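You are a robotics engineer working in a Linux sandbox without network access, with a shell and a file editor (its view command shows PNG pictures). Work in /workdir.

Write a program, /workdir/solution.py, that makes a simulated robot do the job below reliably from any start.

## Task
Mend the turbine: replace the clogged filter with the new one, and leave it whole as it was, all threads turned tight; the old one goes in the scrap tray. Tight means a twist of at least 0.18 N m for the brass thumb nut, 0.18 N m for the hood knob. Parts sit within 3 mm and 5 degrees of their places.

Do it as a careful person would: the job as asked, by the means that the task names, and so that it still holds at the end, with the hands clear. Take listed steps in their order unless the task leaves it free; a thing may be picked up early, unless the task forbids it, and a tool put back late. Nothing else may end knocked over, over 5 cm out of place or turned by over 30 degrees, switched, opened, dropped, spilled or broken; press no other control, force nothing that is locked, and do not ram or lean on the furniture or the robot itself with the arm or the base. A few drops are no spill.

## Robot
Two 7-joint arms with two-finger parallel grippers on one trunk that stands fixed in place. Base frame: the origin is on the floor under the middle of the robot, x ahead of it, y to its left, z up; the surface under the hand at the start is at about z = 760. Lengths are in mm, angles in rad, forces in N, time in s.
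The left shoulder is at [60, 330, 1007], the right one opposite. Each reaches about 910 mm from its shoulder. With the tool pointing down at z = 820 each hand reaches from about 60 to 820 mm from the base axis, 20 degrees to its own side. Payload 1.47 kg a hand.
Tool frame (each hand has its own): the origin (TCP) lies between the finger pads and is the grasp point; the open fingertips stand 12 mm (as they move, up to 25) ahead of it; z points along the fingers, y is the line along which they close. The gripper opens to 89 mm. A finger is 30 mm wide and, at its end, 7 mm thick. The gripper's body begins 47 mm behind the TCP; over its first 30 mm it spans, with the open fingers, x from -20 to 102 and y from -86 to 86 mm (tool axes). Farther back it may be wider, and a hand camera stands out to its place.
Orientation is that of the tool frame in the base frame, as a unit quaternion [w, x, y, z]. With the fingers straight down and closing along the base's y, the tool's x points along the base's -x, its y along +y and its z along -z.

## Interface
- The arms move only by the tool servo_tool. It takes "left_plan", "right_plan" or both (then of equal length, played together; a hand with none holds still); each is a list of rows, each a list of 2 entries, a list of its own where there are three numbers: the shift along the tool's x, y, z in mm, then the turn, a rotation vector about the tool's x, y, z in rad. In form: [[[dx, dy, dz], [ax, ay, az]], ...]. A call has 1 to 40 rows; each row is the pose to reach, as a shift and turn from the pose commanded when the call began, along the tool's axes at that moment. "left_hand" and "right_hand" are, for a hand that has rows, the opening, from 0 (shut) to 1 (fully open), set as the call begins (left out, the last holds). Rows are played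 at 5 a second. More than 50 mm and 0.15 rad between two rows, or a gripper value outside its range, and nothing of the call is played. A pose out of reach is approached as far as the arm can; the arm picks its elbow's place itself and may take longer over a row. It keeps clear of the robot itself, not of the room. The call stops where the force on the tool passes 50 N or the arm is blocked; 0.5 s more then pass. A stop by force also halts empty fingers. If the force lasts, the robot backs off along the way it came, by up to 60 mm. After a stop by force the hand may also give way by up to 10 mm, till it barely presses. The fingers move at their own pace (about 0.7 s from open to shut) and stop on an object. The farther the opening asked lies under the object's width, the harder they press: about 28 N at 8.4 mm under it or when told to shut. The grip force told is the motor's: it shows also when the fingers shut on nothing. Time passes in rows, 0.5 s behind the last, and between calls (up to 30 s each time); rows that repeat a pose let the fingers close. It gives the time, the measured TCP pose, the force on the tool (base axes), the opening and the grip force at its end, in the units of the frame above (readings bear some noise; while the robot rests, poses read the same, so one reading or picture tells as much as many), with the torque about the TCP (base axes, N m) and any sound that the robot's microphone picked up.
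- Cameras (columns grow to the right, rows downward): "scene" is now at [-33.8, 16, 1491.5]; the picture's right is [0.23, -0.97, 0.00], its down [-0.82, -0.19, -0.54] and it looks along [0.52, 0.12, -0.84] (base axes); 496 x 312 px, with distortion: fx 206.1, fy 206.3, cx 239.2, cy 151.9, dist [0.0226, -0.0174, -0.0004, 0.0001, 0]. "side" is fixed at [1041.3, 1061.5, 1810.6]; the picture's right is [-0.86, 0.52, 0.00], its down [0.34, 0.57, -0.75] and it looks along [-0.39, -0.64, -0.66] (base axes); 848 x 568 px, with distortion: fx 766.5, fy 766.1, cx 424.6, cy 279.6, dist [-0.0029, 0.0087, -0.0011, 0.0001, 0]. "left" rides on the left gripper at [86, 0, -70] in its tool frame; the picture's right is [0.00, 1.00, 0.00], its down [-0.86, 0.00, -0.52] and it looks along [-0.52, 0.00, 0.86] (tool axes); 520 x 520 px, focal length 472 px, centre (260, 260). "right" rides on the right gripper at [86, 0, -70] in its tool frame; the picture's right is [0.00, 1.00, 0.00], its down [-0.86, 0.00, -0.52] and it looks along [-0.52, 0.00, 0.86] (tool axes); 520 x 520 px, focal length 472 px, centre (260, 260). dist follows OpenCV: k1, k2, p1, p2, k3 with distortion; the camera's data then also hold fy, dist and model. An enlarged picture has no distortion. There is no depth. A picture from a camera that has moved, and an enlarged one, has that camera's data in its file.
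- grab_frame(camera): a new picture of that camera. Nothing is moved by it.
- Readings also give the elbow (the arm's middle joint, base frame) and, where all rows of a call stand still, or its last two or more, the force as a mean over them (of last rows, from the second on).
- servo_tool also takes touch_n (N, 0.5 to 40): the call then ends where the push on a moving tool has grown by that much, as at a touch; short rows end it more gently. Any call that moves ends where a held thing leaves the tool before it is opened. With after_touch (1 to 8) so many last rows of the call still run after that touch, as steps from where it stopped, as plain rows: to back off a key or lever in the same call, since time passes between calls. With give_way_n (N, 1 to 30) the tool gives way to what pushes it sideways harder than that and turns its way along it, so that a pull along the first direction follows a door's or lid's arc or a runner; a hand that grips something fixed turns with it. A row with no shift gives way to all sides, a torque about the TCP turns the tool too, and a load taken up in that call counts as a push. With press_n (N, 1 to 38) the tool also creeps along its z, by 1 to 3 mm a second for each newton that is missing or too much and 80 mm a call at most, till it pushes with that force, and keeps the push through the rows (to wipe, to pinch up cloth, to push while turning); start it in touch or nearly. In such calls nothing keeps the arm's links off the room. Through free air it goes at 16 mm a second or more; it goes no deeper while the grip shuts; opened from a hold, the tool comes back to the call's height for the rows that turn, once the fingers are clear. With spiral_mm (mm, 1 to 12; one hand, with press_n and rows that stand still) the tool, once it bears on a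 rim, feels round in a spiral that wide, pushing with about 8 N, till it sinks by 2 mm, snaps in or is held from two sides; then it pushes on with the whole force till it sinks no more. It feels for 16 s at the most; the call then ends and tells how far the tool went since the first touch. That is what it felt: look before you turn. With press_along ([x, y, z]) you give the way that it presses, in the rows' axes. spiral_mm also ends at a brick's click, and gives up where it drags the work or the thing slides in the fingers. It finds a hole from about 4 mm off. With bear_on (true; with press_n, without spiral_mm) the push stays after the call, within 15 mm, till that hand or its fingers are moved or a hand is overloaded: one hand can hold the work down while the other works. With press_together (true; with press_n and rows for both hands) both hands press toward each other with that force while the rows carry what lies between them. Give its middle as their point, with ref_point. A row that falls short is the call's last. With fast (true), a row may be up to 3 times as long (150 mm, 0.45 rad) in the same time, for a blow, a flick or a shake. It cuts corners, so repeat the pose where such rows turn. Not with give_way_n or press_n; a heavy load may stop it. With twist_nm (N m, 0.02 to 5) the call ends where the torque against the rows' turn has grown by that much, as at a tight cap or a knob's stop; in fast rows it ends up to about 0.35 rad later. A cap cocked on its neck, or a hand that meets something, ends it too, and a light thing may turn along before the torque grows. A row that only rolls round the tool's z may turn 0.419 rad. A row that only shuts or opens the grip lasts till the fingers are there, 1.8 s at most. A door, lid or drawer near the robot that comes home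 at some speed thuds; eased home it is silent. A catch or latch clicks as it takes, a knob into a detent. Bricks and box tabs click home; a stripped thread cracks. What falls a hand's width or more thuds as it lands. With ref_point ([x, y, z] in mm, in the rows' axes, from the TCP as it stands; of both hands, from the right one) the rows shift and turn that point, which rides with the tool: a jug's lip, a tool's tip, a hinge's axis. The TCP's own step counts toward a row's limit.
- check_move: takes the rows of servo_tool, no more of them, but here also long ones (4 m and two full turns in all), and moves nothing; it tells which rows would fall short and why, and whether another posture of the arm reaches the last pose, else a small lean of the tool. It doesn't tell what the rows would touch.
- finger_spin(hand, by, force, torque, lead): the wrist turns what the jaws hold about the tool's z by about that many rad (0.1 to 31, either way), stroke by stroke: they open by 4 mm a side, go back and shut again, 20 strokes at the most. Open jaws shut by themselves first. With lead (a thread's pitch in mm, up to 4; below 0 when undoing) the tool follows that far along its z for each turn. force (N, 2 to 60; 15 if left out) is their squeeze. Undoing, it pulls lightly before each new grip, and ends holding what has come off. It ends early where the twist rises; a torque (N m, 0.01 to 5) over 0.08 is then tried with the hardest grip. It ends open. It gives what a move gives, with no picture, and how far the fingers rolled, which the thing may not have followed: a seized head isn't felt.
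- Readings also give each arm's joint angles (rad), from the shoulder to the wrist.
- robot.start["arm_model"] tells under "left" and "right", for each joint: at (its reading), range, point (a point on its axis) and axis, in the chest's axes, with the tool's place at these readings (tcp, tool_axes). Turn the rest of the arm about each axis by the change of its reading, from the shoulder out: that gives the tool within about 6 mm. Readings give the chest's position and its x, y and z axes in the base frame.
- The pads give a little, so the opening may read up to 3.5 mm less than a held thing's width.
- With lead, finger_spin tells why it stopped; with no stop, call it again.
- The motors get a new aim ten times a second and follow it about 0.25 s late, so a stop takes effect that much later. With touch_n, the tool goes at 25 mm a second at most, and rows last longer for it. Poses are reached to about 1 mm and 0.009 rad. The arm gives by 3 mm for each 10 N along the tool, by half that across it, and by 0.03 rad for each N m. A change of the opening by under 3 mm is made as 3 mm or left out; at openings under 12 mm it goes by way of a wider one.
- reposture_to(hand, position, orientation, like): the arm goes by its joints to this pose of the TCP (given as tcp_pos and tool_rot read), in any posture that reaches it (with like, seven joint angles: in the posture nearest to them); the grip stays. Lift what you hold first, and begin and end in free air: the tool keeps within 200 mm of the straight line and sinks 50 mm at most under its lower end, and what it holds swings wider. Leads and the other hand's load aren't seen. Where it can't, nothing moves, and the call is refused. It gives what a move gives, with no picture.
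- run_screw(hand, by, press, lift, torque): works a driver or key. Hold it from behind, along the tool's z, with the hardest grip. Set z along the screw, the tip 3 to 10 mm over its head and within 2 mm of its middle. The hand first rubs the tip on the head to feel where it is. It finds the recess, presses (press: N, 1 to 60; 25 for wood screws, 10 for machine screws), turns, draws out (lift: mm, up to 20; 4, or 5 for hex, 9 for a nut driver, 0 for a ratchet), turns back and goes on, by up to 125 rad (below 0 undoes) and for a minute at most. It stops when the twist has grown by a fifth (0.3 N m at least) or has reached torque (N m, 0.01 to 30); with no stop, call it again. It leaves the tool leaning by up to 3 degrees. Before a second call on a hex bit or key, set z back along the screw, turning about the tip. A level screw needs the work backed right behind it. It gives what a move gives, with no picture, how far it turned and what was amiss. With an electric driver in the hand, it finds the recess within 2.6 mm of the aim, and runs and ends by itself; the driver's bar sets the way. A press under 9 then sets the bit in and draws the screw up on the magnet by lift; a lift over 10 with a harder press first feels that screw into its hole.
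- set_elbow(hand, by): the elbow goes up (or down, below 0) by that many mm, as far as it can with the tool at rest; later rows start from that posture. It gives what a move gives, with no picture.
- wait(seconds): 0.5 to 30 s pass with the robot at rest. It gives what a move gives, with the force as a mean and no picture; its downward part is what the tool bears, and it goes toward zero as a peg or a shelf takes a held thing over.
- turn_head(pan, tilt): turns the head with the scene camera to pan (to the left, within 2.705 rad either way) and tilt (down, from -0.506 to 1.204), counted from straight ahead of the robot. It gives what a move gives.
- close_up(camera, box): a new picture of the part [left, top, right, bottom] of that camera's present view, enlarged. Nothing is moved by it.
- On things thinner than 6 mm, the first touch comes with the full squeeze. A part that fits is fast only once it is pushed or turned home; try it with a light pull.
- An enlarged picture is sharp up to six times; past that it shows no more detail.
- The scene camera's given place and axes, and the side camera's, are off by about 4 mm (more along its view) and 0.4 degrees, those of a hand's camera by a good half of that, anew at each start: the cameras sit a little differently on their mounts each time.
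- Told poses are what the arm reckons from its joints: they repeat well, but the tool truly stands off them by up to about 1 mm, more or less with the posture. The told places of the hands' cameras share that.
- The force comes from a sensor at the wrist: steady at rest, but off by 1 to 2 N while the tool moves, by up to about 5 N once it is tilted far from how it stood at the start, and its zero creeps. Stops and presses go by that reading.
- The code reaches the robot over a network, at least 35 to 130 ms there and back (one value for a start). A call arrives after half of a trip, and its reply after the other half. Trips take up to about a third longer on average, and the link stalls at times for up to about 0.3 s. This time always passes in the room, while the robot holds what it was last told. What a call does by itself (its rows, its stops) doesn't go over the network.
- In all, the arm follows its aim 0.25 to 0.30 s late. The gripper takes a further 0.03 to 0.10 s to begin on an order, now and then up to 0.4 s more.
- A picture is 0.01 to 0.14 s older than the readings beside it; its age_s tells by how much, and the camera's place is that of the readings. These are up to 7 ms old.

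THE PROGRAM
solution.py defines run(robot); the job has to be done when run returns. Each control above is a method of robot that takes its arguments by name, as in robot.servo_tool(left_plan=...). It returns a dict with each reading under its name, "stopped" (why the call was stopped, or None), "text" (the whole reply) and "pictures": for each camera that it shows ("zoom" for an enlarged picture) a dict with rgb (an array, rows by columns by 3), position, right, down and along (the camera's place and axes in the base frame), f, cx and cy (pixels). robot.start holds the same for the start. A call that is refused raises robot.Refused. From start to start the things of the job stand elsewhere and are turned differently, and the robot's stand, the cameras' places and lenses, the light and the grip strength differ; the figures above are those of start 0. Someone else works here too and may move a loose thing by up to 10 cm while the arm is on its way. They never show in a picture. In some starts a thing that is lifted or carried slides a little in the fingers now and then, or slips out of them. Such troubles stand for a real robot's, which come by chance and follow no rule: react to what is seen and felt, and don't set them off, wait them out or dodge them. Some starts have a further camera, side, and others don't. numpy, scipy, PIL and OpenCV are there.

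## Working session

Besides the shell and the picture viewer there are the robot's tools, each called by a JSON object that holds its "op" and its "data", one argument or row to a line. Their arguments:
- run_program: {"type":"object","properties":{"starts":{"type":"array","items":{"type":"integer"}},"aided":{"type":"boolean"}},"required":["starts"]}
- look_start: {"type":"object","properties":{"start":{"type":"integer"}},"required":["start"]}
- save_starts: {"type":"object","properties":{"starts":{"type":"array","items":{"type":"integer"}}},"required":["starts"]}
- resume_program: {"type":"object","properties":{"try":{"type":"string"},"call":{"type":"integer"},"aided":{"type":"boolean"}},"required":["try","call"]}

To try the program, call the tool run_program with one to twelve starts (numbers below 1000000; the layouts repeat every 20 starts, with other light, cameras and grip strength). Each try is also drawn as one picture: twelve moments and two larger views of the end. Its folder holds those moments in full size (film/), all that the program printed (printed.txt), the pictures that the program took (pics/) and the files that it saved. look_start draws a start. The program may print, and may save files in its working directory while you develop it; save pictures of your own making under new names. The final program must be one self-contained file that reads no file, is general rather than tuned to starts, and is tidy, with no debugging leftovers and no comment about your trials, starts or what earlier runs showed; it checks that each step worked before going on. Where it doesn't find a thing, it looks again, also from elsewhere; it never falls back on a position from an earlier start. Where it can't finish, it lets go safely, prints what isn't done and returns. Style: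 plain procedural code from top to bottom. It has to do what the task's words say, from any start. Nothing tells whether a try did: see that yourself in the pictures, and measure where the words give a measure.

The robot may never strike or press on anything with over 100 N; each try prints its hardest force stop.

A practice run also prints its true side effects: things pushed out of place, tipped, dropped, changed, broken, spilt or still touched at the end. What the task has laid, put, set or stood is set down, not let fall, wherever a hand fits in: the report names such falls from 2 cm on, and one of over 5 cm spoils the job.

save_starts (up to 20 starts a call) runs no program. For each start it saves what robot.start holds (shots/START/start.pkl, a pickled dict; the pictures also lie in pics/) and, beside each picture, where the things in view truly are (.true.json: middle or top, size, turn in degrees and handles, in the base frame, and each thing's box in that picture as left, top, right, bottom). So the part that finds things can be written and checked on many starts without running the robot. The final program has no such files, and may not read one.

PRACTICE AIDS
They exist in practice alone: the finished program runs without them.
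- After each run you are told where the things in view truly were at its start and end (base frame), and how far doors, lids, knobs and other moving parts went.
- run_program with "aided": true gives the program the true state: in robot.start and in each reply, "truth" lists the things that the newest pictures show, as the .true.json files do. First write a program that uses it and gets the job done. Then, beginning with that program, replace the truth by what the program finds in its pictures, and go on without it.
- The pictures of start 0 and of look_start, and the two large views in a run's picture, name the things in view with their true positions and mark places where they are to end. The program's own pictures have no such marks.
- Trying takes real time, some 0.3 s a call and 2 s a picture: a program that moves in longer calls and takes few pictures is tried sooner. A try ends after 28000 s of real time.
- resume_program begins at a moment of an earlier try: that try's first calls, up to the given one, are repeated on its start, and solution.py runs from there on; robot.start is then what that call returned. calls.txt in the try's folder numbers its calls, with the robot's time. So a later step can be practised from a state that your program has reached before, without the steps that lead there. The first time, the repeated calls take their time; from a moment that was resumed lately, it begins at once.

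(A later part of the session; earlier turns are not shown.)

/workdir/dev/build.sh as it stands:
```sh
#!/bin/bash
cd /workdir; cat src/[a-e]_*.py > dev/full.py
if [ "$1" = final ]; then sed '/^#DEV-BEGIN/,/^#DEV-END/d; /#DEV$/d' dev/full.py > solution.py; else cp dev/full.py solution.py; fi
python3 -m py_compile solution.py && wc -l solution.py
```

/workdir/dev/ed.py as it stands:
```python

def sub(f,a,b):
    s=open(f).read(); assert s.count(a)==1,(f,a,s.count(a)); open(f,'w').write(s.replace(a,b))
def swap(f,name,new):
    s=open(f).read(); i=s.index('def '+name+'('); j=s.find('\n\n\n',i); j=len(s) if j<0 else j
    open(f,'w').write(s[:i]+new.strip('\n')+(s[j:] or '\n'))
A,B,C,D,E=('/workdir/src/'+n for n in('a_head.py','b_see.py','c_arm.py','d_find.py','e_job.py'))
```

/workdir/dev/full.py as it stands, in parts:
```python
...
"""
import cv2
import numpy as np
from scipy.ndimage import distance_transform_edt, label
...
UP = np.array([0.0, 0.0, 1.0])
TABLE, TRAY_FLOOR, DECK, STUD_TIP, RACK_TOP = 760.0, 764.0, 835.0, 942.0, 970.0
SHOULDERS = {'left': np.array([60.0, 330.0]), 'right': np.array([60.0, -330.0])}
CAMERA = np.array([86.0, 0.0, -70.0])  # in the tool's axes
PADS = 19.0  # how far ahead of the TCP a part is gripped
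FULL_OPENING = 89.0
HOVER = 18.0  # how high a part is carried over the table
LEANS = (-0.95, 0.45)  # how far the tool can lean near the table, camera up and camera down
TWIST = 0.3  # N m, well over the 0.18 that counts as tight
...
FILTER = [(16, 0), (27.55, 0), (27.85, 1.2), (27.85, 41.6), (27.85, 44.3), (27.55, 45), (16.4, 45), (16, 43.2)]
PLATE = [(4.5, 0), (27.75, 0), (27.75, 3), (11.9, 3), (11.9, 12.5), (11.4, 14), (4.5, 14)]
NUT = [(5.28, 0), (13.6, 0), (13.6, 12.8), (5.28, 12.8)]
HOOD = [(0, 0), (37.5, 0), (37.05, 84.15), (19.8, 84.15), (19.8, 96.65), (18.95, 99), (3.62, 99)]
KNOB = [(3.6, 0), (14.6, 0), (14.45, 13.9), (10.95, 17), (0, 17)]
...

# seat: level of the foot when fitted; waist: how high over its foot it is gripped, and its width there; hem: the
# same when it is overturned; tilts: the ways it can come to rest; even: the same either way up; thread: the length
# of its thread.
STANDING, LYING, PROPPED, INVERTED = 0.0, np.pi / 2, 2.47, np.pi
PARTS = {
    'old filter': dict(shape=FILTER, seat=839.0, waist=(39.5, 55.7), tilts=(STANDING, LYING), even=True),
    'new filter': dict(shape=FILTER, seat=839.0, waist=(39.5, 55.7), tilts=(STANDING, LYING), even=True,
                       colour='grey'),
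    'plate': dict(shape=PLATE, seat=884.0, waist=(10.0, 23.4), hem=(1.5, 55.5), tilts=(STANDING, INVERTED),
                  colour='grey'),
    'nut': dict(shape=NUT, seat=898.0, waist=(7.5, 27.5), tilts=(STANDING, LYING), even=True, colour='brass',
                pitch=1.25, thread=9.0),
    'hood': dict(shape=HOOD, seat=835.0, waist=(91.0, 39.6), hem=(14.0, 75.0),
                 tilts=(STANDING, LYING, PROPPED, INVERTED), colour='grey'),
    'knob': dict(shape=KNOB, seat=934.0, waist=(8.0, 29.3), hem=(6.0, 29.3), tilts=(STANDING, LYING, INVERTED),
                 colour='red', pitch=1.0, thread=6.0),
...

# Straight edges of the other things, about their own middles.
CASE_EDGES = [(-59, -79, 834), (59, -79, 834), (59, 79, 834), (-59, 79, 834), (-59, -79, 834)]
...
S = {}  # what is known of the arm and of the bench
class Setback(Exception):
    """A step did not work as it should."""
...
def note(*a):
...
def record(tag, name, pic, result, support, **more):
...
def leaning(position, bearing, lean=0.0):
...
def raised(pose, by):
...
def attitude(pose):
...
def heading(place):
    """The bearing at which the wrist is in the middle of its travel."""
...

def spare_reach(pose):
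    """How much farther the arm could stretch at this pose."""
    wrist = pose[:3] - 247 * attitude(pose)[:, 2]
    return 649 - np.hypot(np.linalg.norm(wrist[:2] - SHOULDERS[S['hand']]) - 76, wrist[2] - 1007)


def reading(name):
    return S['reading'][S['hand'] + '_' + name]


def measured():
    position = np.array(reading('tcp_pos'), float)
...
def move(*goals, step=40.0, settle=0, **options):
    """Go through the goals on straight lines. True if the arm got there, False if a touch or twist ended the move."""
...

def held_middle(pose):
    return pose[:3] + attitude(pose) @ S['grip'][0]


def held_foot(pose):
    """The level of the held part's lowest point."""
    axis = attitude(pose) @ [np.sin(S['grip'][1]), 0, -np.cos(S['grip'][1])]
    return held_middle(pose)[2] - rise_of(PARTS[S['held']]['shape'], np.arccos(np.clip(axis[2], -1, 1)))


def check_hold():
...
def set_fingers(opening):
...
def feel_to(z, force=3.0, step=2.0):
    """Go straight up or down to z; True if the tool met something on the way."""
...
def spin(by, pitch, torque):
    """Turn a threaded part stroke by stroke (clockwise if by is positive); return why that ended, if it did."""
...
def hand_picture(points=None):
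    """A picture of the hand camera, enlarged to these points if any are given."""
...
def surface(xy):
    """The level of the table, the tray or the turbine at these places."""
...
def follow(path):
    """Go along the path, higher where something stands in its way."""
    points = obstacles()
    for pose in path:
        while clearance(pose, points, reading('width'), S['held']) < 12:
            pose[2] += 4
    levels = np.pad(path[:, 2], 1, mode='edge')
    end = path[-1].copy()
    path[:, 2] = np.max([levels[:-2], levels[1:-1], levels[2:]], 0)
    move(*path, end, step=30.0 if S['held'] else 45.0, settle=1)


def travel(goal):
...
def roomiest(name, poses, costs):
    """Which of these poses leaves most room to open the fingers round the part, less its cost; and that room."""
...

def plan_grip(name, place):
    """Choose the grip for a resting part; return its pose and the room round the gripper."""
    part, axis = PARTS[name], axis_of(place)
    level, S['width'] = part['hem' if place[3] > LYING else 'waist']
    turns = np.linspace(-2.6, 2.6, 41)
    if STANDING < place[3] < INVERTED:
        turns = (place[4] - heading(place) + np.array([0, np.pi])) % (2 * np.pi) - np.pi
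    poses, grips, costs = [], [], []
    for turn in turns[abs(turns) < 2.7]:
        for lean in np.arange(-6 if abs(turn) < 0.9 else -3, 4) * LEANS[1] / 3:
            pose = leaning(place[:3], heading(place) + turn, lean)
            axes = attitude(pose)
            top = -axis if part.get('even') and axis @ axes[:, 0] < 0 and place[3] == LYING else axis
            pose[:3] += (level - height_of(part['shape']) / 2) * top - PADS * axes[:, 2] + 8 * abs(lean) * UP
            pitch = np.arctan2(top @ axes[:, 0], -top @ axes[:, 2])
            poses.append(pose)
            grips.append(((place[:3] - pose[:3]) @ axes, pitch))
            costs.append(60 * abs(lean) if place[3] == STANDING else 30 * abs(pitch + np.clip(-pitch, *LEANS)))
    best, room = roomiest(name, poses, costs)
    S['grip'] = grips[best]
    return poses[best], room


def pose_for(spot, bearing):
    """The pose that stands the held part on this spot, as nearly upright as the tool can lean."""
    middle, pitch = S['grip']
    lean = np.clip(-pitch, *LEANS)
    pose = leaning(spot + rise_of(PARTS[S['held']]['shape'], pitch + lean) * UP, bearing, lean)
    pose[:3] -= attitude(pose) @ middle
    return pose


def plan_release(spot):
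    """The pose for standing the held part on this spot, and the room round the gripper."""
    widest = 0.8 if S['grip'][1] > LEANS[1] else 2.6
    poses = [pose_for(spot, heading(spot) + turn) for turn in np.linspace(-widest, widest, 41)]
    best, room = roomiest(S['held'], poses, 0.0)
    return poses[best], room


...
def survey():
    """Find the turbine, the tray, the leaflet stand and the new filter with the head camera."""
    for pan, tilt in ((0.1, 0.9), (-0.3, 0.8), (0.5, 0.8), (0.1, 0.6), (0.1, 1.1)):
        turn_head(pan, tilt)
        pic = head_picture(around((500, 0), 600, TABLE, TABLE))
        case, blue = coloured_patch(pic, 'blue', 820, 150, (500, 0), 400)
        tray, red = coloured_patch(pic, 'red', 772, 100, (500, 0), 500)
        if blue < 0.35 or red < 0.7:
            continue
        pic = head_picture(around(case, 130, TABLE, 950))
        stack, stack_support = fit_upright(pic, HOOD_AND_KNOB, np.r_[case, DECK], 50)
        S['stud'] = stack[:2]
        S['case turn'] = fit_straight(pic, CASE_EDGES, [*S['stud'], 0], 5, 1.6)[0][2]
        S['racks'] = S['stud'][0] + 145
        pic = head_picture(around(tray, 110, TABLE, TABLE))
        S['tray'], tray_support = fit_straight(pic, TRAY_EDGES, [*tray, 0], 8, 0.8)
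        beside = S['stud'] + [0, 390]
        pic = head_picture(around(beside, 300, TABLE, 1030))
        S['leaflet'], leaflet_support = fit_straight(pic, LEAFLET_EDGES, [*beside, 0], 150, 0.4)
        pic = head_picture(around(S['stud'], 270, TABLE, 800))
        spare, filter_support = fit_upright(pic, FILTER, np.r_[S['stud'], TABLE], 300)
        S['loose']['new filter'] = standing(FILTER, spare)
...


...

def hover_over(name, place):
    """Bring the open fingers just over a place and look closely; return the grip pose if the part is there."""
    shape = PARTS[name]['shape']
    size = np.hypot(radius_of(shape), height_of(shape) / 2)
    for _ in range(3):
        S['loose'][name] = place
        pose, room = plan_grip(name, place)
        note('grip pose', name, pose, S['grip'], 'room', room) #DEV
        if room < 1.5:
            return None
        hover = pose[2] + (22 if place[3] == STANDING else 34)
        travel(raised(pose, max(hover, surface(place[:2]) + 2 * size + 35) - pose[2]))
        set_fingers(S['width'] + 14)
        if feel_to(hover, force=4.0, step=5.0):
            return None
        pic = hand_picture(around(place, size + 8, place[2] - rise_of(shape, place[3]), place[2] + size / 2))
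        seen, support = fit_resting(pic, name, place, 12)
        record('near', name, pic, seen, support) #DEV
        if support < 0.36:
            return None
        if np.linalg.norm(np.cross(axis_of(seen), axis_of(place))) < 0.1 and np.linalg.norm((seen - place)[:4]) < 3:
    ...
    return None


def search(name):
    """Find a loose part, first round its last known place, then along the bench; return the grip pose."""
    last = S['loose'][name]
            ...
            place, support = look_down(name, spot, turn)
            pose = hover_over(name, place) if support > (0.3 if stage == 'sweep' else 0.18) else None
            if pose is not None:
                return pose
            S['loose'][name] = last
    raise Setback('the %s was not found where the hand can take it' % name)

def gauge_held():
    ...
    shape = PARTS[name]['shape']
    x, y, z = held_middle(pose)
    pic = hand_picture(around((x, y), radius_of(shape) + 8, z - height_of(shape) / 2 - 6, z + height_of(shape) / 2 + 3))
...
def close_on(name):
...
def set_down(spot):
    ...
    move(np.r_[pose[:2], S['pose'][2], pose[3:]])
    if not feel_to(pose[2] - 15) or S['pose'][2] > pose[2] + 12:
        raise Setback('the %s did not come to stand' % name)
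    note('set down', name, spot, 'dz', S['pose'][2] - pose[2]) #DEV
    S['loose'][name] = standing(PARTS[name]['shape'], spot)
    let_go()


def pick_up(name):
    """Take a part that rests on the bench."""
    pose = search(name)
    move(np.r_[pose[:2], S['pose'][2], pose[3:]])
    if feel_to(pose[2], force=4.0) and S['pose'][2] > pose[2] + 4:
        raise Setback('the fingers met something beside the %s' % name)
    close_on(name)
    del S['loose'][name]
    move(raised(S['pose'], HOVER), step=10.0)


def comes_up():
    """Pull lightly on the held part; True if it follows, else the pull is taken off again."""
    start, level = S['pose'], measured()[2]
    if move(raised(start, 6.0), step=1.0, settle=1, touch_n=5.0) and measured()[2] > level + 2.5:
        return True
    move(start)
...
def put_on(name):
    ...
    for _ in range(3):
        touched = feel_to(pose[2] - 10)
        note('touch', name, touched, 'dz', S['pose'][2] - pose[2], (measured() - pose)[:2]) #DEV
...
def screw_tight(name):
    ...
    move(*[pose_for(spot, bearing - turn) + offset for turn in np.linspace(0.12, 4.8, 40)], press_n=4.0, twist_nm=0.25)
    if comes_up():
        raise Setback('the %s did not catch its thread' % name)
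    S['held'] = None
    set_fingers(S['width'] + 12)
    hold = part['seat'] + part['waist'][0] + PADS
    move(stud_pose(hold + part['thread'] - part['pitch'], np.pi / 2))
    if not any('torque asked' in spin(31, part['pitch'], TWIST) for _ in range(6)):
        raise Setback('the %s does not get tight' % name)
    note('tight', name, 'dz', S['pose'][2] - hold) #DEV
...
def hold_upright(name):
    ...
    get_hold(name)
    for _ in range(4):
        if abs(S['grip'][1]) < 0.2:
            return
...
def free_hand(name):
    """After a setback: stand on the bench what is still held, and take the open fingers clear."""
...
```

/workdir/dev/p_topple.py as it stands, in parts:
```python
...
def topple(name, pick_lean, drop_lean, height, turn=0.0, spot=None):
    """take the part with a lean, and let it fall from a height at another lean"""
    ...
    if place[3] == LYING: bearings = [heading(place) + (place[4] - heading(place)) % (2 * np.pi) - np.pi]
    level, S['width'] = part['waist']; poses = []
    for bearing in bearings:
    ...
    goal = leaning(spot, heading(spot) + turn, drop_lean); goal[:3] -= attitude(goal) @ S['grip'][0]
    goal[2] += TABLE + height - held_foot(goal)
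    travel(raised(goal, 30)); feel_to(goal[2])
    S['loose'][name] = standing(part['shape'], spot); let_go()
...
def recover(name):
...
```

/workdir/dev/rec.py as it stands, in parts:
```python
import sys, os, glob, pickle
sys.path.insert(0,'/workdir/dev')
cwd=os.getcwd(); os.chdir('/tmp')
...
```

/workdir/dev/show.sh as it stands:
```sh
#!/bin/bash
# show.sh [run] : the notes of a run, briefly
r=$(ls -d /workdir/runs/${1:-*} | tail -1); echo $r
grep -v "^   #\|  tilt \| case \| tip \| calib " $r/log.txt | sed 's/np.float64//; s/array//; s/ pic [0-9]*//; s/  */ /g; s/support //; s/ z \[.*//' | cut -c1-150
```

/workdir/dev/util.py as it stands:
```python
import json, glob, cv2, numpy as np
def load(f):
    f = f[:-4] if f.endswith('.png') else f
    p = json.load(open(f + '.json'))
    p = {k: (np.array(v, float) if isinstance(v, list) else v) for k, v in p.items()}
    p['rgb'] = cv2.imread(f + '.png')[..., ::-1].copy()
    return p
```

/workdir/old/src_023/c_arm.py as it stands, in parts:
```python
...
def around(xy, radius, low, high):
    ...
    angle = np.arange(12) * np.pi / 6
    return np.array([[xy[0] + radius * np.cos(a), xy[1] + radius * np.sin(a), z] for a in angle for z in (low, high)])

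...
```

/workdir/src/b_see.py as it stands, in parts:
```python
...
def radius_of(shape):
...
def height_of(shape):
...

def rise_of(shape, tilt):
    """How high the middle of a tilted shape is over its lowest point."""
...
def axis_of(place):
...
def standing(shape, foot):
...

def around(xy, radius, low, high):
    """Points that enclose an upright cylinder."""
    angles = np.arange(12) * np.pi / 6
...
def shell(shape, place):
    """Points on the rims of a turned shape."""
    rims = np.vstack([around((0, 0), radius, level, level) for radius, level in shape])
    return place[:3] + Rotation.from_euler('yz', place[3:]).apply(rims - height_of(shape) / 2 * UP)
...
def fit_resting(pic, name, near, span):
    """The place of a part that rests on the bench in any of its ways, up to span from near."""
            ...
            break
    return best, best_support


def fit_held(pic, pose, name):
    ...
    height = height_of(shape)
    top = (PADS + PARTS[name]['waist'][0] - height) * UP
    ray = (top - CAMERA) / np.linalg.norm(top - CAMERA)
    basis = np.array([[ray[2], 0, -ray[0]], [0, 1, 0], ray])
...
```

```bash
cd /workdir; cat > /tmp/e.py <<'EOF'
import sys; sys.path.insert(0,'/workdir/dev')
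from ed import *
s=open(A).read(); i=s.index('# seat: level'); j=s.index('# Straight edges')
s=s[:i]+'''# seat: level of the foot when fitted; waist: how high over its foot it is gripped, and its width there;
# tilts: the ways it can come to rest; even: it looks the same either way up; thread: the length of its thread.
STANDING, LYING, PROPPED, INVERTED = 0.0, np.pi / 2, 2.47, np.pi
PARTS = {
    'old filter': dict(shape=FILTER, seat=839.0, waist=(39.5, 55.7), tilts=(STANDING, LYING), even=True),
    'new filter': dict(shape=FILTER, seat=839.0, waist=(39.5, 55.7), tilts=(STANDING, LYING), even=True, colour='grey'),
    'plate': dict(shape=PLATE, seat=884.0, waist=(10.0, 23.4), tilts=(STANDING, INVERTED), colour='grey'),
    'nut': dict(shape=NUT, seat=898.0, waist=(7.5, 27.5), tilts=(STANDING, LYING), even=True, colour='brass',
                pitch=1.25, thread=9.0),
    'hood': dict(shape=HOOD, seat=835.0, waist=(91.0, 39.6), tilts=(STANDING, LYING, PROPPED, INVERTED), colour='grey'),
    'knob': dict(shape=KNOB, seat=934.0, waist=(8.0, 29.3), tilts=(STANDING, LYING, INVERTED), colour='red',
                 pitch=1.0, thread=6.0),
}

'''+s[j:]
open(A,'w').write(s)
sub(A,"CAMERA = np.array([86.0, 0.0, -70.0])  # in the tool's axes\n","""CAMERA = np.array([86.0, 0.0, -70.0])  # this and the next two in the tool's axes
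FINGERTIPS = np.array([(-15, 0, 25), (15, 0, 25)])
BODY = np.array([(-20, 0, -28), (-36, 0, -47), (-53, 0, -75), (103, 0, -47)])  # corners that come lowest in a lean
""")
sub(A,"LEANS = (-0.95, 0.45)  # how far the tool can lean near the table, camera up and camera down","LEANS = (-1.35, 0.75)  # how far the tool may lean, camera up and camera down")
sub(B,"def rise_of(shape, tilt):",'''def girth_of(shape):
    """The level and the width of a shape's widest stretch."""
    levels = [level for radius, level in shape if radius > radius_of(shape) - 0.6]
    return (min(levels) + max(levels)) / 2, 2 * radius_of(shape)


def rise_of(shape, tilt):''')
sub(B,"""            break
    return best, best_support
""","""            break
    if part.get('even') and axis_of(best) @ axis_of(S['loose'][name]) < -0.1:
        best[3:] = np.pi - best[3], best[4] + np.pi
    return best, best_support
""")
sub(B,"""    top = (PADS + PARTS[name]['waist'][0] - height) * UP
""","""    top = np.array([S['grip'][0][0], 0, S['grip'][0][2] - height / 2])
""")
swap(C,'spare_reach','''
def spare_reach(pose):
    """How much farther the arm could stretch or fold at this pose."""
    wrist = pose[:3] - 247 * attitude(pose)[:, 2]
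    out = np.linalg.norm(wrist[:2] - SHOULDERS[S['hand']])
    return min(649 - np.hypot(out - 76, wrist[2] - 1007), out - 180)


def lowest(pose, corners):
    return pose[2] + (corners @ attitude(pose)[2]).min()
''')
swap(C,'held_middle','''
def held_place(pose):
    middle, pitch = S['grip']
    x, y, z = attitude(pose) @ [np.sin(pitch), 0, -np.cos(pitch)]
    return np.r_[pose[:3] + attitude(pose) @ middle, np.arctan2(np.hypot(x, y), z), np.arctan2(y, x)]
''')
swap(C,'held_foot','''
def held_foot(pose):
    """The level of the held part's lowest point."""
    place = held_place(pose)
    return place[2] - rise_of(PARTS[S['held']]['shape'], place[3])
''')
s=open(C).read().replace('held_middle','held_place'); open(C,'w').write(s)
sub(D,"x, y, z = held_middle(pose)","x, y, z = held_place(pose)[:3]")
sub(C,"S['held']) < 12:","S['held']) < 12 or lowest(pose, BODY) < TABLE + 12:")
swap(C,'plan_grip','''
def plan_grip(name, place):
    """Choose the grip for a resting part; return its pose and the room round the gripper."""
    shape, axis, upright = PARTS[name]['shape'], axis_of(place), place[3] == STANDING
    level, S['width'] = PARTS[name]['waist'] if upright else girth_of(shape)
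    bottom = place[2] - rise_of(shape, place[3])
    turns = np.linspace(-2.6, 2.6, 27)
    if STANDING < place[3] < INVERTED:
        turns = (place[4] - heading(place) + np.array([0, np.pi])) % (2 * np.pi) - np.pi
    poses, grips, costs = [], [], []
    for turn, lean, shift in product(turns[abs(turns) < 2.7], np.arange(-7, 6) * 0.15, (0, -7, 7)):
        pose = leaning(place[:3] + (level - height_of(shape) / 2) * axis, heading(place) + turn, lean)
        axes = attitude(pose)
        pose[:3] += axes @ [shift, 0, -PADS]
        pose[2] += max(bottom + (level - 6 if upright else 1.5) - lowest(pose, FINGERTIPS), 0)
        if lowest(pose, BODY) > bottom + 4 and (abs(lean) < 0.5 or not upright) and (lean > -0.5 or abs(turn) < 1.3):
            pitch = np.arctan2(axis @ axes[:, 0], -axis @ axes[:, 2])
            poses.append(pose)
            grips.append(((place[:3] - pose[:3]) @ axes, pitch))
            costs.append(2 * abs(shift) + 50 * (abs(lean) if upright else abs(pitch + np.clip(-pitch, -1.2, 0.6))))
    best, room = roomiest(name, poses, costs)
    S['grip'] = grips[best]
    return poses[best], room
''')
sub(A,"import cv2\n","from itertools import product\n\nimport cv2\n")
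swap(C,'pose_for','''
def pose_for(spot, bearing):
    """The pose that stands the held part on this spot, as nearly upright as the tool can lean there."""
    middle, pitch = S['grip']
    for lean in np.linspace(np.clip(-pitch, *LEANS), 0, 28):
        pose = leaning(spot + rise_of(PARTS[S['held']]['shape'], pitch + lean) * UP, bearing, lean)
        pose[:3] -= attitude(pose) @ middle
        if lowest(pose, BODY) > spot[2] - 4:
            break
    return raised(pose, max(spot[2] + 4 - lowest(pose, BODY), 0))
''')
sub(C,"widest = 0.8 if S['grip'][1] > LEANS[1] else 2.6","widest = 1.0 if S['grip'][1] > 0.5 else 2.6")
sub(C,"widest, 41)]","widest, 27)]")
swap(D,'hover_over','''
def hover_over(name, place):
    """Bring the open fingers just over a place and look closely; True if the part is there."""
    shape = PARTS[name]['shape']
    size = np.hypot(radius_of(shape), height_of(shape) / 2)
    for _ in range(3):
        S['loose'][name] = place
        bottom = surface(place[:2])
        travel(leaning([*place[:2], bottom + 2 * size + 35], plan_grip(name, place)[0][3]))
        pic = hand_picture(around(place, size + 10, bottom, place[2] + size / 2))
        seen, support = fit_resting(pic, name, place, 14)
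        record('near', name, pic, seen, support) #DEV
        if support < 0.36:
            return False
        if np.linalg.norm((seen - place)[:3]) < 8:
            S['loose'][name] = seen
            return True
        place = seen
    return False
''')
sub(D,"along the bench; return the grip pose.","along the bench.")
sub(D,"""            pose = hover_over(name, place) if support > (0.3 if stage == 'sweep' else 0.18) else None
            if pose is not None:
                return pose
""","""            if support > (0.3 if stage == 'sweep' else 0.18) and hover_over(name, place):
                return
""")
sub(D,"was not found where the hand can take it","was not found")
swap(E,'pick_up','''
def pick_up(name):
    """Take a part that rests on the bench."""
    search(name)
    pose, room = plan_grip(name, S['loose'][name])
    note('grip pose', name, pose, S['grip'], 'room', room) #DEV
    if room < 1.5:
        raise Setback('there is no room for the fingers round the %s' % name)
    set_fingers(S['width'] + 14)
    travel(np.r_[pose[:2], S['pose'][2], pose[3:]])
    if feel_to(pose[2], force=4.0, step=3.0) and S['pose'][2] > pose[2] + 4:
        raise Setback('the fingers met something beside the %s' % name)
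    close_on(name)
    del S['loose'][name]
    move(raised(S['pose'], HOVER), step=10.0)
''')
sub(E,"""    if not feel_to(pose[2] - 15) or S['pose'][2] > pose[2] + 12:
""","""    feel_to(pose[2] - min(15, lowest(pose, BODY) - spot[2] - 3))
    if abs(S['pose'][2] - pose[2]) > 12:
""")
sub(E,"""    note('set down', name, spot, 'dz', S['pose'][2] - pose[2]) #DEV
    S['loose'][name] = standing(PARTS[name]['shape'], spot)
""","""    note('set down', name, spot, 'dz', S['pose'][2] - pose[2], 'tilt', held_place(pose)[3]) #DEV
    S['loose'][name] = held_place(S['pose'])
""")
sub(E,"raised(start, 6.0), step=1.0, settle=1, touch_n=5.0) and measured()[2] > level + 2.5","raised(start, 10.0), step=1.0, settle=1, touch_n=5.0) and measured()[2] > level + 4")
sub(E,"touched = feel_to(pose[2] - 10)","touched = feel_to(pose[2] - 16)")
sub(E,"""    if comes_up():
        raise Setback('the %s did not catch""","""    if comes_up():
        if part.get('even'):  # its thread starts from one face only, so it counts as upside down
            S['grip'] = (S['grip'][0], np.pi)
        raise Setback('the %s did not catch""")
sub(E,"""    for _ in range(4):
        if abs(S['grip'][1]) < 0.2:""","""    for _ in range(5):
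        if abs(S['grip'][1]) < 0.2:""")
sub(E,"""    if not any('torque asked' in spin(31, part['pitch'], TWIST) for _ in range(6)):
""","""    ended = ''
    for _ in range(5):
        ended = ended or spin(31, part['pitch'], TWIST)
    if 'torque asked' not in ended:
""")
EOF
python3 /tmp/e.py; dev/build.sh; grep -h "finge {'by': 31" runs/025_*/log.txt | sed 's/.*w [0-9.]* //; s/{.*//' | sort | uniq -c; grep "finge {'by': 31" runs/025_start43/log.txt | cut -c1-250
```

```text
1221 solution.py
     17  
     12 the twist at the wrist rose to the torque asked for 
   #219 825s finge {'by': 31, 'force': 15, 'torque': 0.3, 'lead': 1.25} [575.3, -79.4, 928.1] j7 2.75 F [-0.9, -0.5, -0.3] Tz 0.01 w 41.6  {'fingers rolled': 20.071, 'strokes': 7}
   #220 886s finge {'by': 31, 'force': 15, 'torque': 0.3, 'lead': 1.25} [574.5, -80.1, 925.8] j7 2.76 F [-0.8, -0.3, -0.5] Tz 0.02 w 41.9  {'fingers rolled': 15.708, 'strokes': 6}
   #221 912s finge {'by': 31, 'force': 15, 'torque': 0.3, 'lead': 1.25} [574.8, -79.3, 925.7] j7 2.20 F [-0.7, -0.8, -0.3] Tz 0.02 w 41.3 the twist at the wrist rose to the torque asked for {'fingers rolled': 2.67, 'strokes': 3}
   #278 1085s finge {'by': 31, 'force': 15, 'torque': 0.3, 'lead': 1.0} [575.0, -79.4, 963.6] j7 2.75 F [-0.3, -0.9, -0.4] Tz 0.03 w 44.5  {'fingers rolled': 20.071, 'strokes': 7}
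   #279 1151s finge {'by': 31, 'force': 15, 'torque': 0.3, 'lead': 1.0} [574.5, -80.0, 960.6] j7 -0.28 F [-0.4, -1.0, -0.4] Tz 0.03 w 44.8 the twist at the wrist rose to the torque asked for {'fingers rolled': 13.474, 'strokes': 7}
```

```bash
cd /workdir; python3 - <<'EOF'
import sys; sys.path.insert(0,'/workdir/dev')
from ed import *
P='/workdir/dev/p_topple.py'
sub(P,"level, S['width'] = part['waist']; poses = []","level, S['width'] = part['waist'] if name == 'plate' else girth_of(part['shape']); poses = []; set_fingers(S['width'] + 14)")
sub(P,"    travel(raised(goal, 30)); feel_to(goal[2])","    goal[2] += max(0, TABLE + 5 - lowest(goal, BODY))\n    travel(raised(goal, 30)); feel_to(goal[2])")
EOF
cat > /tmp/p.py <<'EOF'
def probe():
    S['unsettled'] = False
    T = (.45, -.95, 2)
    for name, many in (('plate', [(.45, -1.35, 4)]), ('knob', [T, T]), ('new filter', [T]), ('hood', [T, (.45, -.5, 2)]), ('hood', [T, T])):
        try:
            for args in many: topple(name, *args, spot=np.r_[S['stud'] + [-50, -590], TABLE])
        except Setback as t: note('PROBE SETBACK', t); free_hand(name)
        recover(name)
EOF
cat dev/p_topple.py /tmp/p.py > /tmp/q.py; python3 dev/resume.py 025_start43 138 /tmp/q.py
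```

```text
{'step': 5, 'held': None, 'stack': [], 'unsettled': True}
```

{"op": "resume_program", "data": {
  "try": "025_start43",
  "call": 138,
  "aided": true
}}

```text
start 43: the program crashed; ended at 610 s after 5 calls; force stops 0; side effects: none; picture: runs/030_start43/film.png
truly, at the start (base frame, mm): new filter middle [448.0, -63.0, 782.0], turned 114.0 degrees; filter hood middle [575.0, -80.0, 884.0], turned -90.0 degrees; hood knob middle [575.0, -80.0, 942.0], turned -90.0 degrees; scrap tray top [590.0, -270.0, 764.0], turned -90.0 degrees
truly, at the end (base frame, mm): new filter middle [448.0, -63.0, 782.0], turned 114.0 degrees; filter plate middle [604.0, -565.0, 767.0], turned -141.0 degrees; filter hood middle [615.0, -434.0, 809.0], turned -158.0 degrees; brass thumb nut middle [519.0, -505.0, 766.0], turned 138.0 degrees; hood knob middle [495.0, -409.0, 768.0], turned 134.0 degrees; clogged filter middle [590.0, -269.0, 786.0], turned -66.0 degrees; scrap tray top [590.0, -270.0, 764.0], turned -90.0 degrees; rack pole middle [804.0, -549.0, 874.0], turned -27.0 degrees; scrap tray middle [590.0, -270.0, 772.0], turned -90.0 degrees; front right rack shelf middle [897.0, -788.0, 778.0], turned -89.0 degrees; rack pole middle [980.0, -546.0, 874.0], turned 20.0 degrees
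Traceback (most recent call last):
  File "solution.py", line 1269, in run
    try: probe()
         ~~~~~^^
  File "solution.py", line 1258, in probe
    for args in many: topple(name, *args, spot=np.r_[S['stud'] + [-50, -590], TABLE])
                      ~~~~~~^^^^^^^^^^^^^^^^^^^^^^^^^^^^^^^^^^^^^^^^^^^^^^^^^^^^^^^^^
  File "solution.py", line 1229, in topple
    search(name); place = S['loose'][name]; part = PARTS[name]; axis = axis_of(place)
    ~~~~~~^^^^^^
  File "solution.py", line 894, in search
    if support > (0.3 if stage == 'sweep' else 0.18) and hover_over(name, place):
                                                         ~~~~~~~~~~^^^^^^^^^^^^^
  File "solution.py", line 869, in hover_over
    pic = hand_picture(around(place, size + 10, bottom, place[2] + size / 2))
                       ~~~~~~^^^^^^^^^^^^^^^^^^^^^^^^^^^^^^^^^^^^^^^^^^^^^^^
  File "solution.py", line 135, in around
    return np.array([[xy[0] + radius * np.cos(a), xy[1] + radius * np.sin(a), z] for a in angles for z in {low, high}])
                                                                                                          ^^^^^^^^^^^
TypeError: unhashable type: 'numpy.ndarray'
```

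```bash
cd /workdir; dev/show.sh | grep -v "held\|check\|top \| far "
```

```text
/workdir/runs/030_start43
```

```bash
cd /workdir; sed -i 's/for z in {low, high}\]/for z in (low, high)]/' src/b_see.py; python3 - <<'EOF'
import sys; sys.path.insert(0,'/workdir/dev')
from ed import *
sub(B,"rims = np.vstack([around((0, 0), radius, level, level) for radius, level in shape])","rims = np.vstack([around((0, 0), radius, level) for radius, level in shape])")
sub(B,"def around(xy, radius, low, high):\n    \"\"\"Points that enclose an upright cylinder.\"\"\"","def around(xy, radius, *levels):\n    \"\"\"Points on level circles.\"\"\"")
sub(B,"for z in (low, high)]","for z in levels]")
s=open(D).read().replace("TABLE, TABLE))","TABLE))"); open(D,'w').write(s)
EOF
dev/build.sh; python3 dev/resume.py 025_start43 138 /tmp/q.py
```

```text
1221 solution.py
{'step': 5, 'held': None, 'stack': [], 'unsettled': True}
```

{"op": "resume_program", "data": {
  "try": "025_start43",
  "call": 138,
  "aided": true
}}

```text
start 43: the program ran to its end; ended at 1302 s after 320 calls; force stops 0; side effects: none; picture: runs/031_start43/film.png
truly, at the start (base frame, mm): new filter middle [448.0, -63.0, 782.0], turned 114.0 degrees; filter hood middle [575.0, -80.0, 884.0], turned -90.0 degrees; hood knob middle [575.0, -80.0, 942.0], turned -90.0 degrees; scrap tray top [590.0, -270.0, 764.0], turned -90.0 degrees
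truly, at the end (base frame, mm):
```

```bash
cd /workdir; dev/show.sh | grep -v "held\|check\|top \| far "
```

```text
/workdir/runs/031_start43
#144 610s near plate [ 605.12 -565.4 767. 0. 0. ] 0.66 TRUE [604.0, -565.0, 767.0] tilt 0
#145 612s topple room 26.61
#154 639s TOPPLED plate
#159 646s near plate [ 492.04 -657.17 767. 3.14 0. ] 0.54 TRUE [490.0, -656.0, 767.0] tilt 180
#159 646s grip pose plate [ 499.14 -665.21 790.6 -0.85 0.45 0.4 ] (([ 4.47, -0. , 25.54]), (2.541592653589793)) room 34.6
#165 658s SETBACK the plate slipped from the fingers
#172 668s near plate [ 506.58 -667.98 767. 3.14 0. ] 0.52 TRUE [505.0, -667.0, 767.0] tilt 180
#172 668s grip pose plate [ 509.98 -678.15 790.6 -1.25 0.57 0.19] (([ 4.47, -0. , 25.54]), (2.5415926535897935)) room 35.13
#180 688s set down plate [ 604.11 -565.36 760. ] dz -1.0 tilt 1.24
#187 698s near plate [ 577.12 -581.11 767. 0. 0. ] 0.67 TRUE [576.0, -581.0, 767.0] tilt 0
#187 698s grip pose plate [ 577.12 -581.11 789. -0.45 0. 0. ] (([ 0., 0., 22.]), (0.0)) room 49.71
#196 715s set down plate [ 604.11 -565.36 760. ] dz -0.78 tilt 0.0
#198 718s RECOVERED plate
#203 725s near knob [ 496.51 -409.06 768.5 0. 0. ] 0.65 TRUE [495.0, -409.0, 768.0] tilt 0
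#204 726s topple room 25.9
#210 744s PROBE SETBACK the knob slipped from the fingers
#217 754s near knob [ 516.84 -574.73 768.5 3.14 0. ] 0.56 TRUE [515.0, -574.0, 768.0] tilt 180
#217 754s grip pose knob [ 519.79 -585.04 790.6 -1.29 0.58 0.17] (([ 3.63, 0. , 24.3 ]), (2.5415926535897935)) room 25.71
#225 774s set down knob [ 496.11 -409.36 760. ] dz -1.0 tilt 1.34
#232 787s near knob [ 528.99 -420.97 768.5 3.14 0. ] 0.63 TRUE [528.0, -420.0, 768.0] tilt 180
#232 787s grip pose knob [ 524.45 -411.25 790.6 2.01 -0.54 -0.25] (([ 3.63, 0. , 24.3 ]), (2.541592653589793)) room 26.49
#240 815s set down knob [ 496.11 -409.36 760. ] dz -1.0 tilt 1.34
#247 826s near knob [ 501.07 -408.39 774.6 1.57 -0.48] 0.67 TRUE [499.0, -407.0, 774.0] tilt 90
#247 826s grip pose knob [ 494.71 -405.1 792.75 -0.48 -0.14 -0.27] (([ 1.48, 0. , 19.46]), (1.8707963267948966)) room 22.32
#255 842s set down knob [ 496.11 -409.36 760. ] dz -1.0 tilt 0.67
#262 852s near knob [ 493.8 -408.56 768.5 0. 0. ] 0.66 TRUE [493.0, -408.0, 768.0] tilt 0
#262 852s grip pose knob [ 493.8 -408.56 787. -0.98 0. 0. ] (([ 0. , 0. , 18.5]), (0.0)) room 31.25
#271 866s set down knob [ 496.11 -409.36 760. ] dz -0.05 tilt 0.0
#273 869s RECOVERED knob
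#278 877s near new filter [448.99 -63.25 782.5 0. 0. ] 0.69 TRUE [448.0, -63.0, 782.0] tilt 0
#279 878s topple room 30.6
#288 908s TOPPLED new filter
#293 919s near new filter [ 522.36 -666.86 787.85 1.57 -0.62] 0.55 TRUE [521.0, -667.0, 788.0] tilt 90
#293 919s grip pose new filter [ 529.06 -671.69 804.96 -0.63 0.26 0.36] (([ 0., 0., 19.]), (1.1207963267948966)) room 28.79
#301 942s set down new filter [ 460.11 -217.36 760. ] dz 1.04 tilt 0.0
#308 952s near new filter [ 461.55 -217.82 782.5 0. 0. ] 0.69 
#308 952s grip pose new filter [ 461.55 -217.82 818.5 0.27 -0. 0. ] (([ 0., 0., 36.]), (0.0)) room 33.63
#317 968s set down new filter [ 460.11 -217.36 760. ] dz -0.71 tilt 0.0
#319 971s RECOVERED new filter
#324 976s near hood [ 616.94 -433.41 809.5 0. 0. ] 0.58 
#325 978s topple room 31.02
#335 1007s TOPPLED hood
#340 1017s near hood [ 527.48 -677.81 797.5 1.57 2.5 ] 0.48 
#341 1018s topple room 14.87
#350 1042s TOPPLED hood
#355 1050s near hood [ 518.86 -663.4 810.54 2.47 2.47] 0.61 
#355 1050s grip pose hood [ 509.59 -656.01 825.81 -0.67 -0.65 -0.82] (([-7.34, -0. , 17.88]), (-1.42)) room 63.07
#359 1063s SETBACK the fingers did not close on the hood
#366 1076s near hood [ 540.31 -687.23 810.54 2.47 2.67] 0.56 
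#366 1076s grip pose hood [ 529.72 -681.9 825.81 -0.47 -0.47 -0.94] (([-7.34, -0. , 17.88]), (-1.42)) room 68.16
#370 1090s SETBACK the fingers did not close on the hood
#377 1103s near hood [ 572.8 -695.9 810.54 2.47 2.44] 0.62 
#377 1103s grip pose hood [ 563.71 -688.28 825.81 -0.7 -0.67 -0.8 ] (([-7.34, 0. , 17.88]), (-1.42)) room 55.62
#381 1116s SETBACK the fingers did not close on the hood
#388 1129s near hood [ 572.59 -692.48 810.54 2.47 2.38] 0.62 
#389 1130s topple room 31.69
#393 1145s PROBE SETBACK the fingers did not close on the hood
#400 1157s near hood [ 587.94 -684.99 810.54 2.47 2.34] 0.61 
#400 1157s grip pose hood [ 579.65 -676.5 825.81 -0.8 -0.75 -0.73] (([-7.34, 0. , 17.88]), (-1.4200000000000002)) room 52.58
#404 1171s SETBACK the fingers did not close on the hood
#411 1183s near hood [ 586.18 -687.56 810.54 2.47 2.48] 0.62 
#411 1183s grip pose hood [ 576.85 -680.22 825.81 -0.67 -0.65 -0.83] (([-7.34, -0. , 17.88]), (-1.4200000000000002)) room 51.43
#415 1197s SETBACK the fingers did not close on the hood
#422 1212s near hood [ 629.7 -723.66 809.5 3.14 0. ] 0.55 
#422 1212s grip pose hood [ 620.1 -732.36 830.83 -2.4 0.5 -0.56] (([ 5.06, -0. , 24.43]), (2.391592653589793)) room 48.55
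#430 1235s set down hood [ 616.11 -433.36 760. ] dz 1.03 tilt 1.04
#437 1247s near hood [ 601.03 -431.21 810.54 2.47 -3.2 ] 0.54 
#437 1247s grip pose hood [ 589.18 -430.51 825.81 -0.06 -0.06 -1.05] (([-7.34, 0. , 17.88]), (-1.42)) room 40.24
#445 1271s set down hood [ 616.11 -433.36 760. ] dz -8.37 tilt 0.67
#452 1284s near hood [ 615.06 -402.5 810.54 2.47 2.68] 0.53 
#452 1284s grip pose hood [ 604.44 -397.23 825.81 -0.46 -0.47 -0.94] (([-7.34, -0. , 17.88]), (-1.42)) room 18.64
#456 1299s SETBACK the fingers did not close on the hood
```

```bash
cd /workdir; L=runs/031_start43/log.txt; for c in 160 164 165 356 357 358 359 360 367 368 369 370 423 424 425 426 427 428 429 430 431 438 440 441 442 443 444 445 446; do grep "^   #$c " $L | cut -c1-150; done; python3 dev/rec.py 400 4 031_start43:355,422,437,293
```

```text
   #160 648s servo  [492.3, -657.1, 852.4] j7 -0.04 F [-0.5, -0.2, -0.4] Tz 0.02 w 70.1  
   #164 658s servo  [499.5, -665.3, 809.3] j7 -0.02 F [0.0, 0.1, -0.3] Tz 0.04 w 55.2  
   #165 658s servo  [499.5, -665.5, 809.4] j7 -0.02 F [0.0, -0.1, 0.0] Tz 0.03 w 17.9 stopped in row 1 (right hand): the held thing left the tool; the
   #356 1052s servo  [518.4, -664.3, 919.6] j7 -0.09 F [-0.3, -0.6, -0.4] Tz 0.03 w 88.8  
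   #357 1055s servo  [509.5, -655.6, 919.3] j7 0.10 F [-0.9, 0.7, -1.8] Tz 0.0 w 88.8  
   #358 1062s servo {'touch_n': 4.0} [510.0, -655.8, 825.3] j7 0.20 F [-1.0, 0.2, -1.7] Tz 0.06 w 88.8  
   #359 1063s servo  [510.0, -655.6, 825.6] j7 0.20 F [-0.8, 0.2, -1.8] Tz 0.05 w 0.0  
   #360 1065s servo  [510.0, -655.6, 825.6] j7 0.20 F [-0.8, 0.1, -1.8] Tz 0.05 w 88.8  
   #367 1078s servo  [540.3, -684.2, 919.7] j7 -0.13 F [-0.5, -1.0, -0.4] Tz 0.02 w 88.8  
   #368 1081s servo  [530.4, -681.9, 919.1] j7 -1.34 F [-0.4, 0.2, -1.8] Tz 0.0 w 88.8  
   #369 1088s servo {'touch_n': 4.0} [530.6, -682.1, 825.7] j7 -1.35 F [-0.3, 0.2, -1.6] Tz 0.0 w 88.8  
   #370 1090s servo  [530.4, -682.1, 825.9] j7 -1.34 F [-0.4, 0.2, -1.9] Tz 0.0 w 0.0  
   #423 1214s servo  [629.7, -723.1, 919.1] j7 1.84 F [-0.3, -1.1, -0.3] Tz 0.02 w 88.8  
   #424 1216s servo  [620.0, -732.3, 918.9] j7 1.45 F [0.7, -0.9, -0.8] Tz 0.14 w 88.8  
   #425 1223s servo {'touch_n': 4.0} [619.9, -732.8, 830.5] j7 1.36 F [0.9, -0.9, -0.7] Tz 0.16 w 88.8  
   #426 1224s servo  [619.8, -732.8, 831.0] j7 1.36 F [0.6, -0.7, -0.5] Tz 0.14 w 76.0  
   #427 1225s servo  [620.0, -732.6, 849.0] j7 1.38 F [1.0, -1.0, -1.6] Tz 0.16 w 76.0  
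   #428 1231s servo  [591.9, -438.9, 835.9] j7 -1.12 F [1.0, 0.0, -2.8] Tz 0.04 w 75.2  
   #429 1232s servo  [591.7, -437.5, 835.7] j7 -1.13 F [0.8, 0.2, -2.9] Tz 0.01 w 75.2  
   #430 1235s servo {'touch_n': 3.0} [591.9, -437.9, 818.8] j7 -1.14 F [1.0, 0.0, -1.6] Tz 0.02 w 75.2 stopped in row 11 (right hand): the force on th
   #431 1236s servo  [591.9, -437.9, 818.8] j7 -1.14 F [0.7, 0.2, -1.9] Tz 0.0 w 88.8  
   #438 1249s servo  [603.3, -434.6, 919.2] j7 0.10 F [-0.5, -0.7, -0.5] Tz 0.03 w 88.8  
   #440 1259s servo {'touch_n': 4.0} [589.5, -429.9, 826.3] j7 -0.87 F [0.2, -0.1, -1.7] Tz 0.02 w 88.8  
   #441 1261s servo  [589.6, -430.1, 827.2] j7 -0.87 F [0.0, 0.0, 0.6] Tz 0.01 w 76.0  
   #442 1262s servo  [589.3, -430.4, 843.5] j7 -0.85 F [0.1, -0.3, -2.7] Tz 0.04 w 75.5  
   #443 1266s servo  [609.2, -449.5, 848.6] j7 1.13 F [1.1, -0.7, -1.2] Tz 0.16 w 74.4  
   #444 1267s servo  [609.1, -449.5, 848.6] j7 1.13 F [1.1, -0.7, -1.2] Tz 0.16 w 74.4  
   #445 1271s servo {'touch_n': 3.0} [609.4, -449.7, 821.8] j7 1.10 F [1.3, -1.1, 0.0] Tz 0.19 w 74.4 stopped in row 16 (right hand): the force on the
   #446 1272s servo  [609.4, -449.7, 821.8] j7 1.10 F [1.3, -1.0, -0.1] Tz 0.2 w 88.8  
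```

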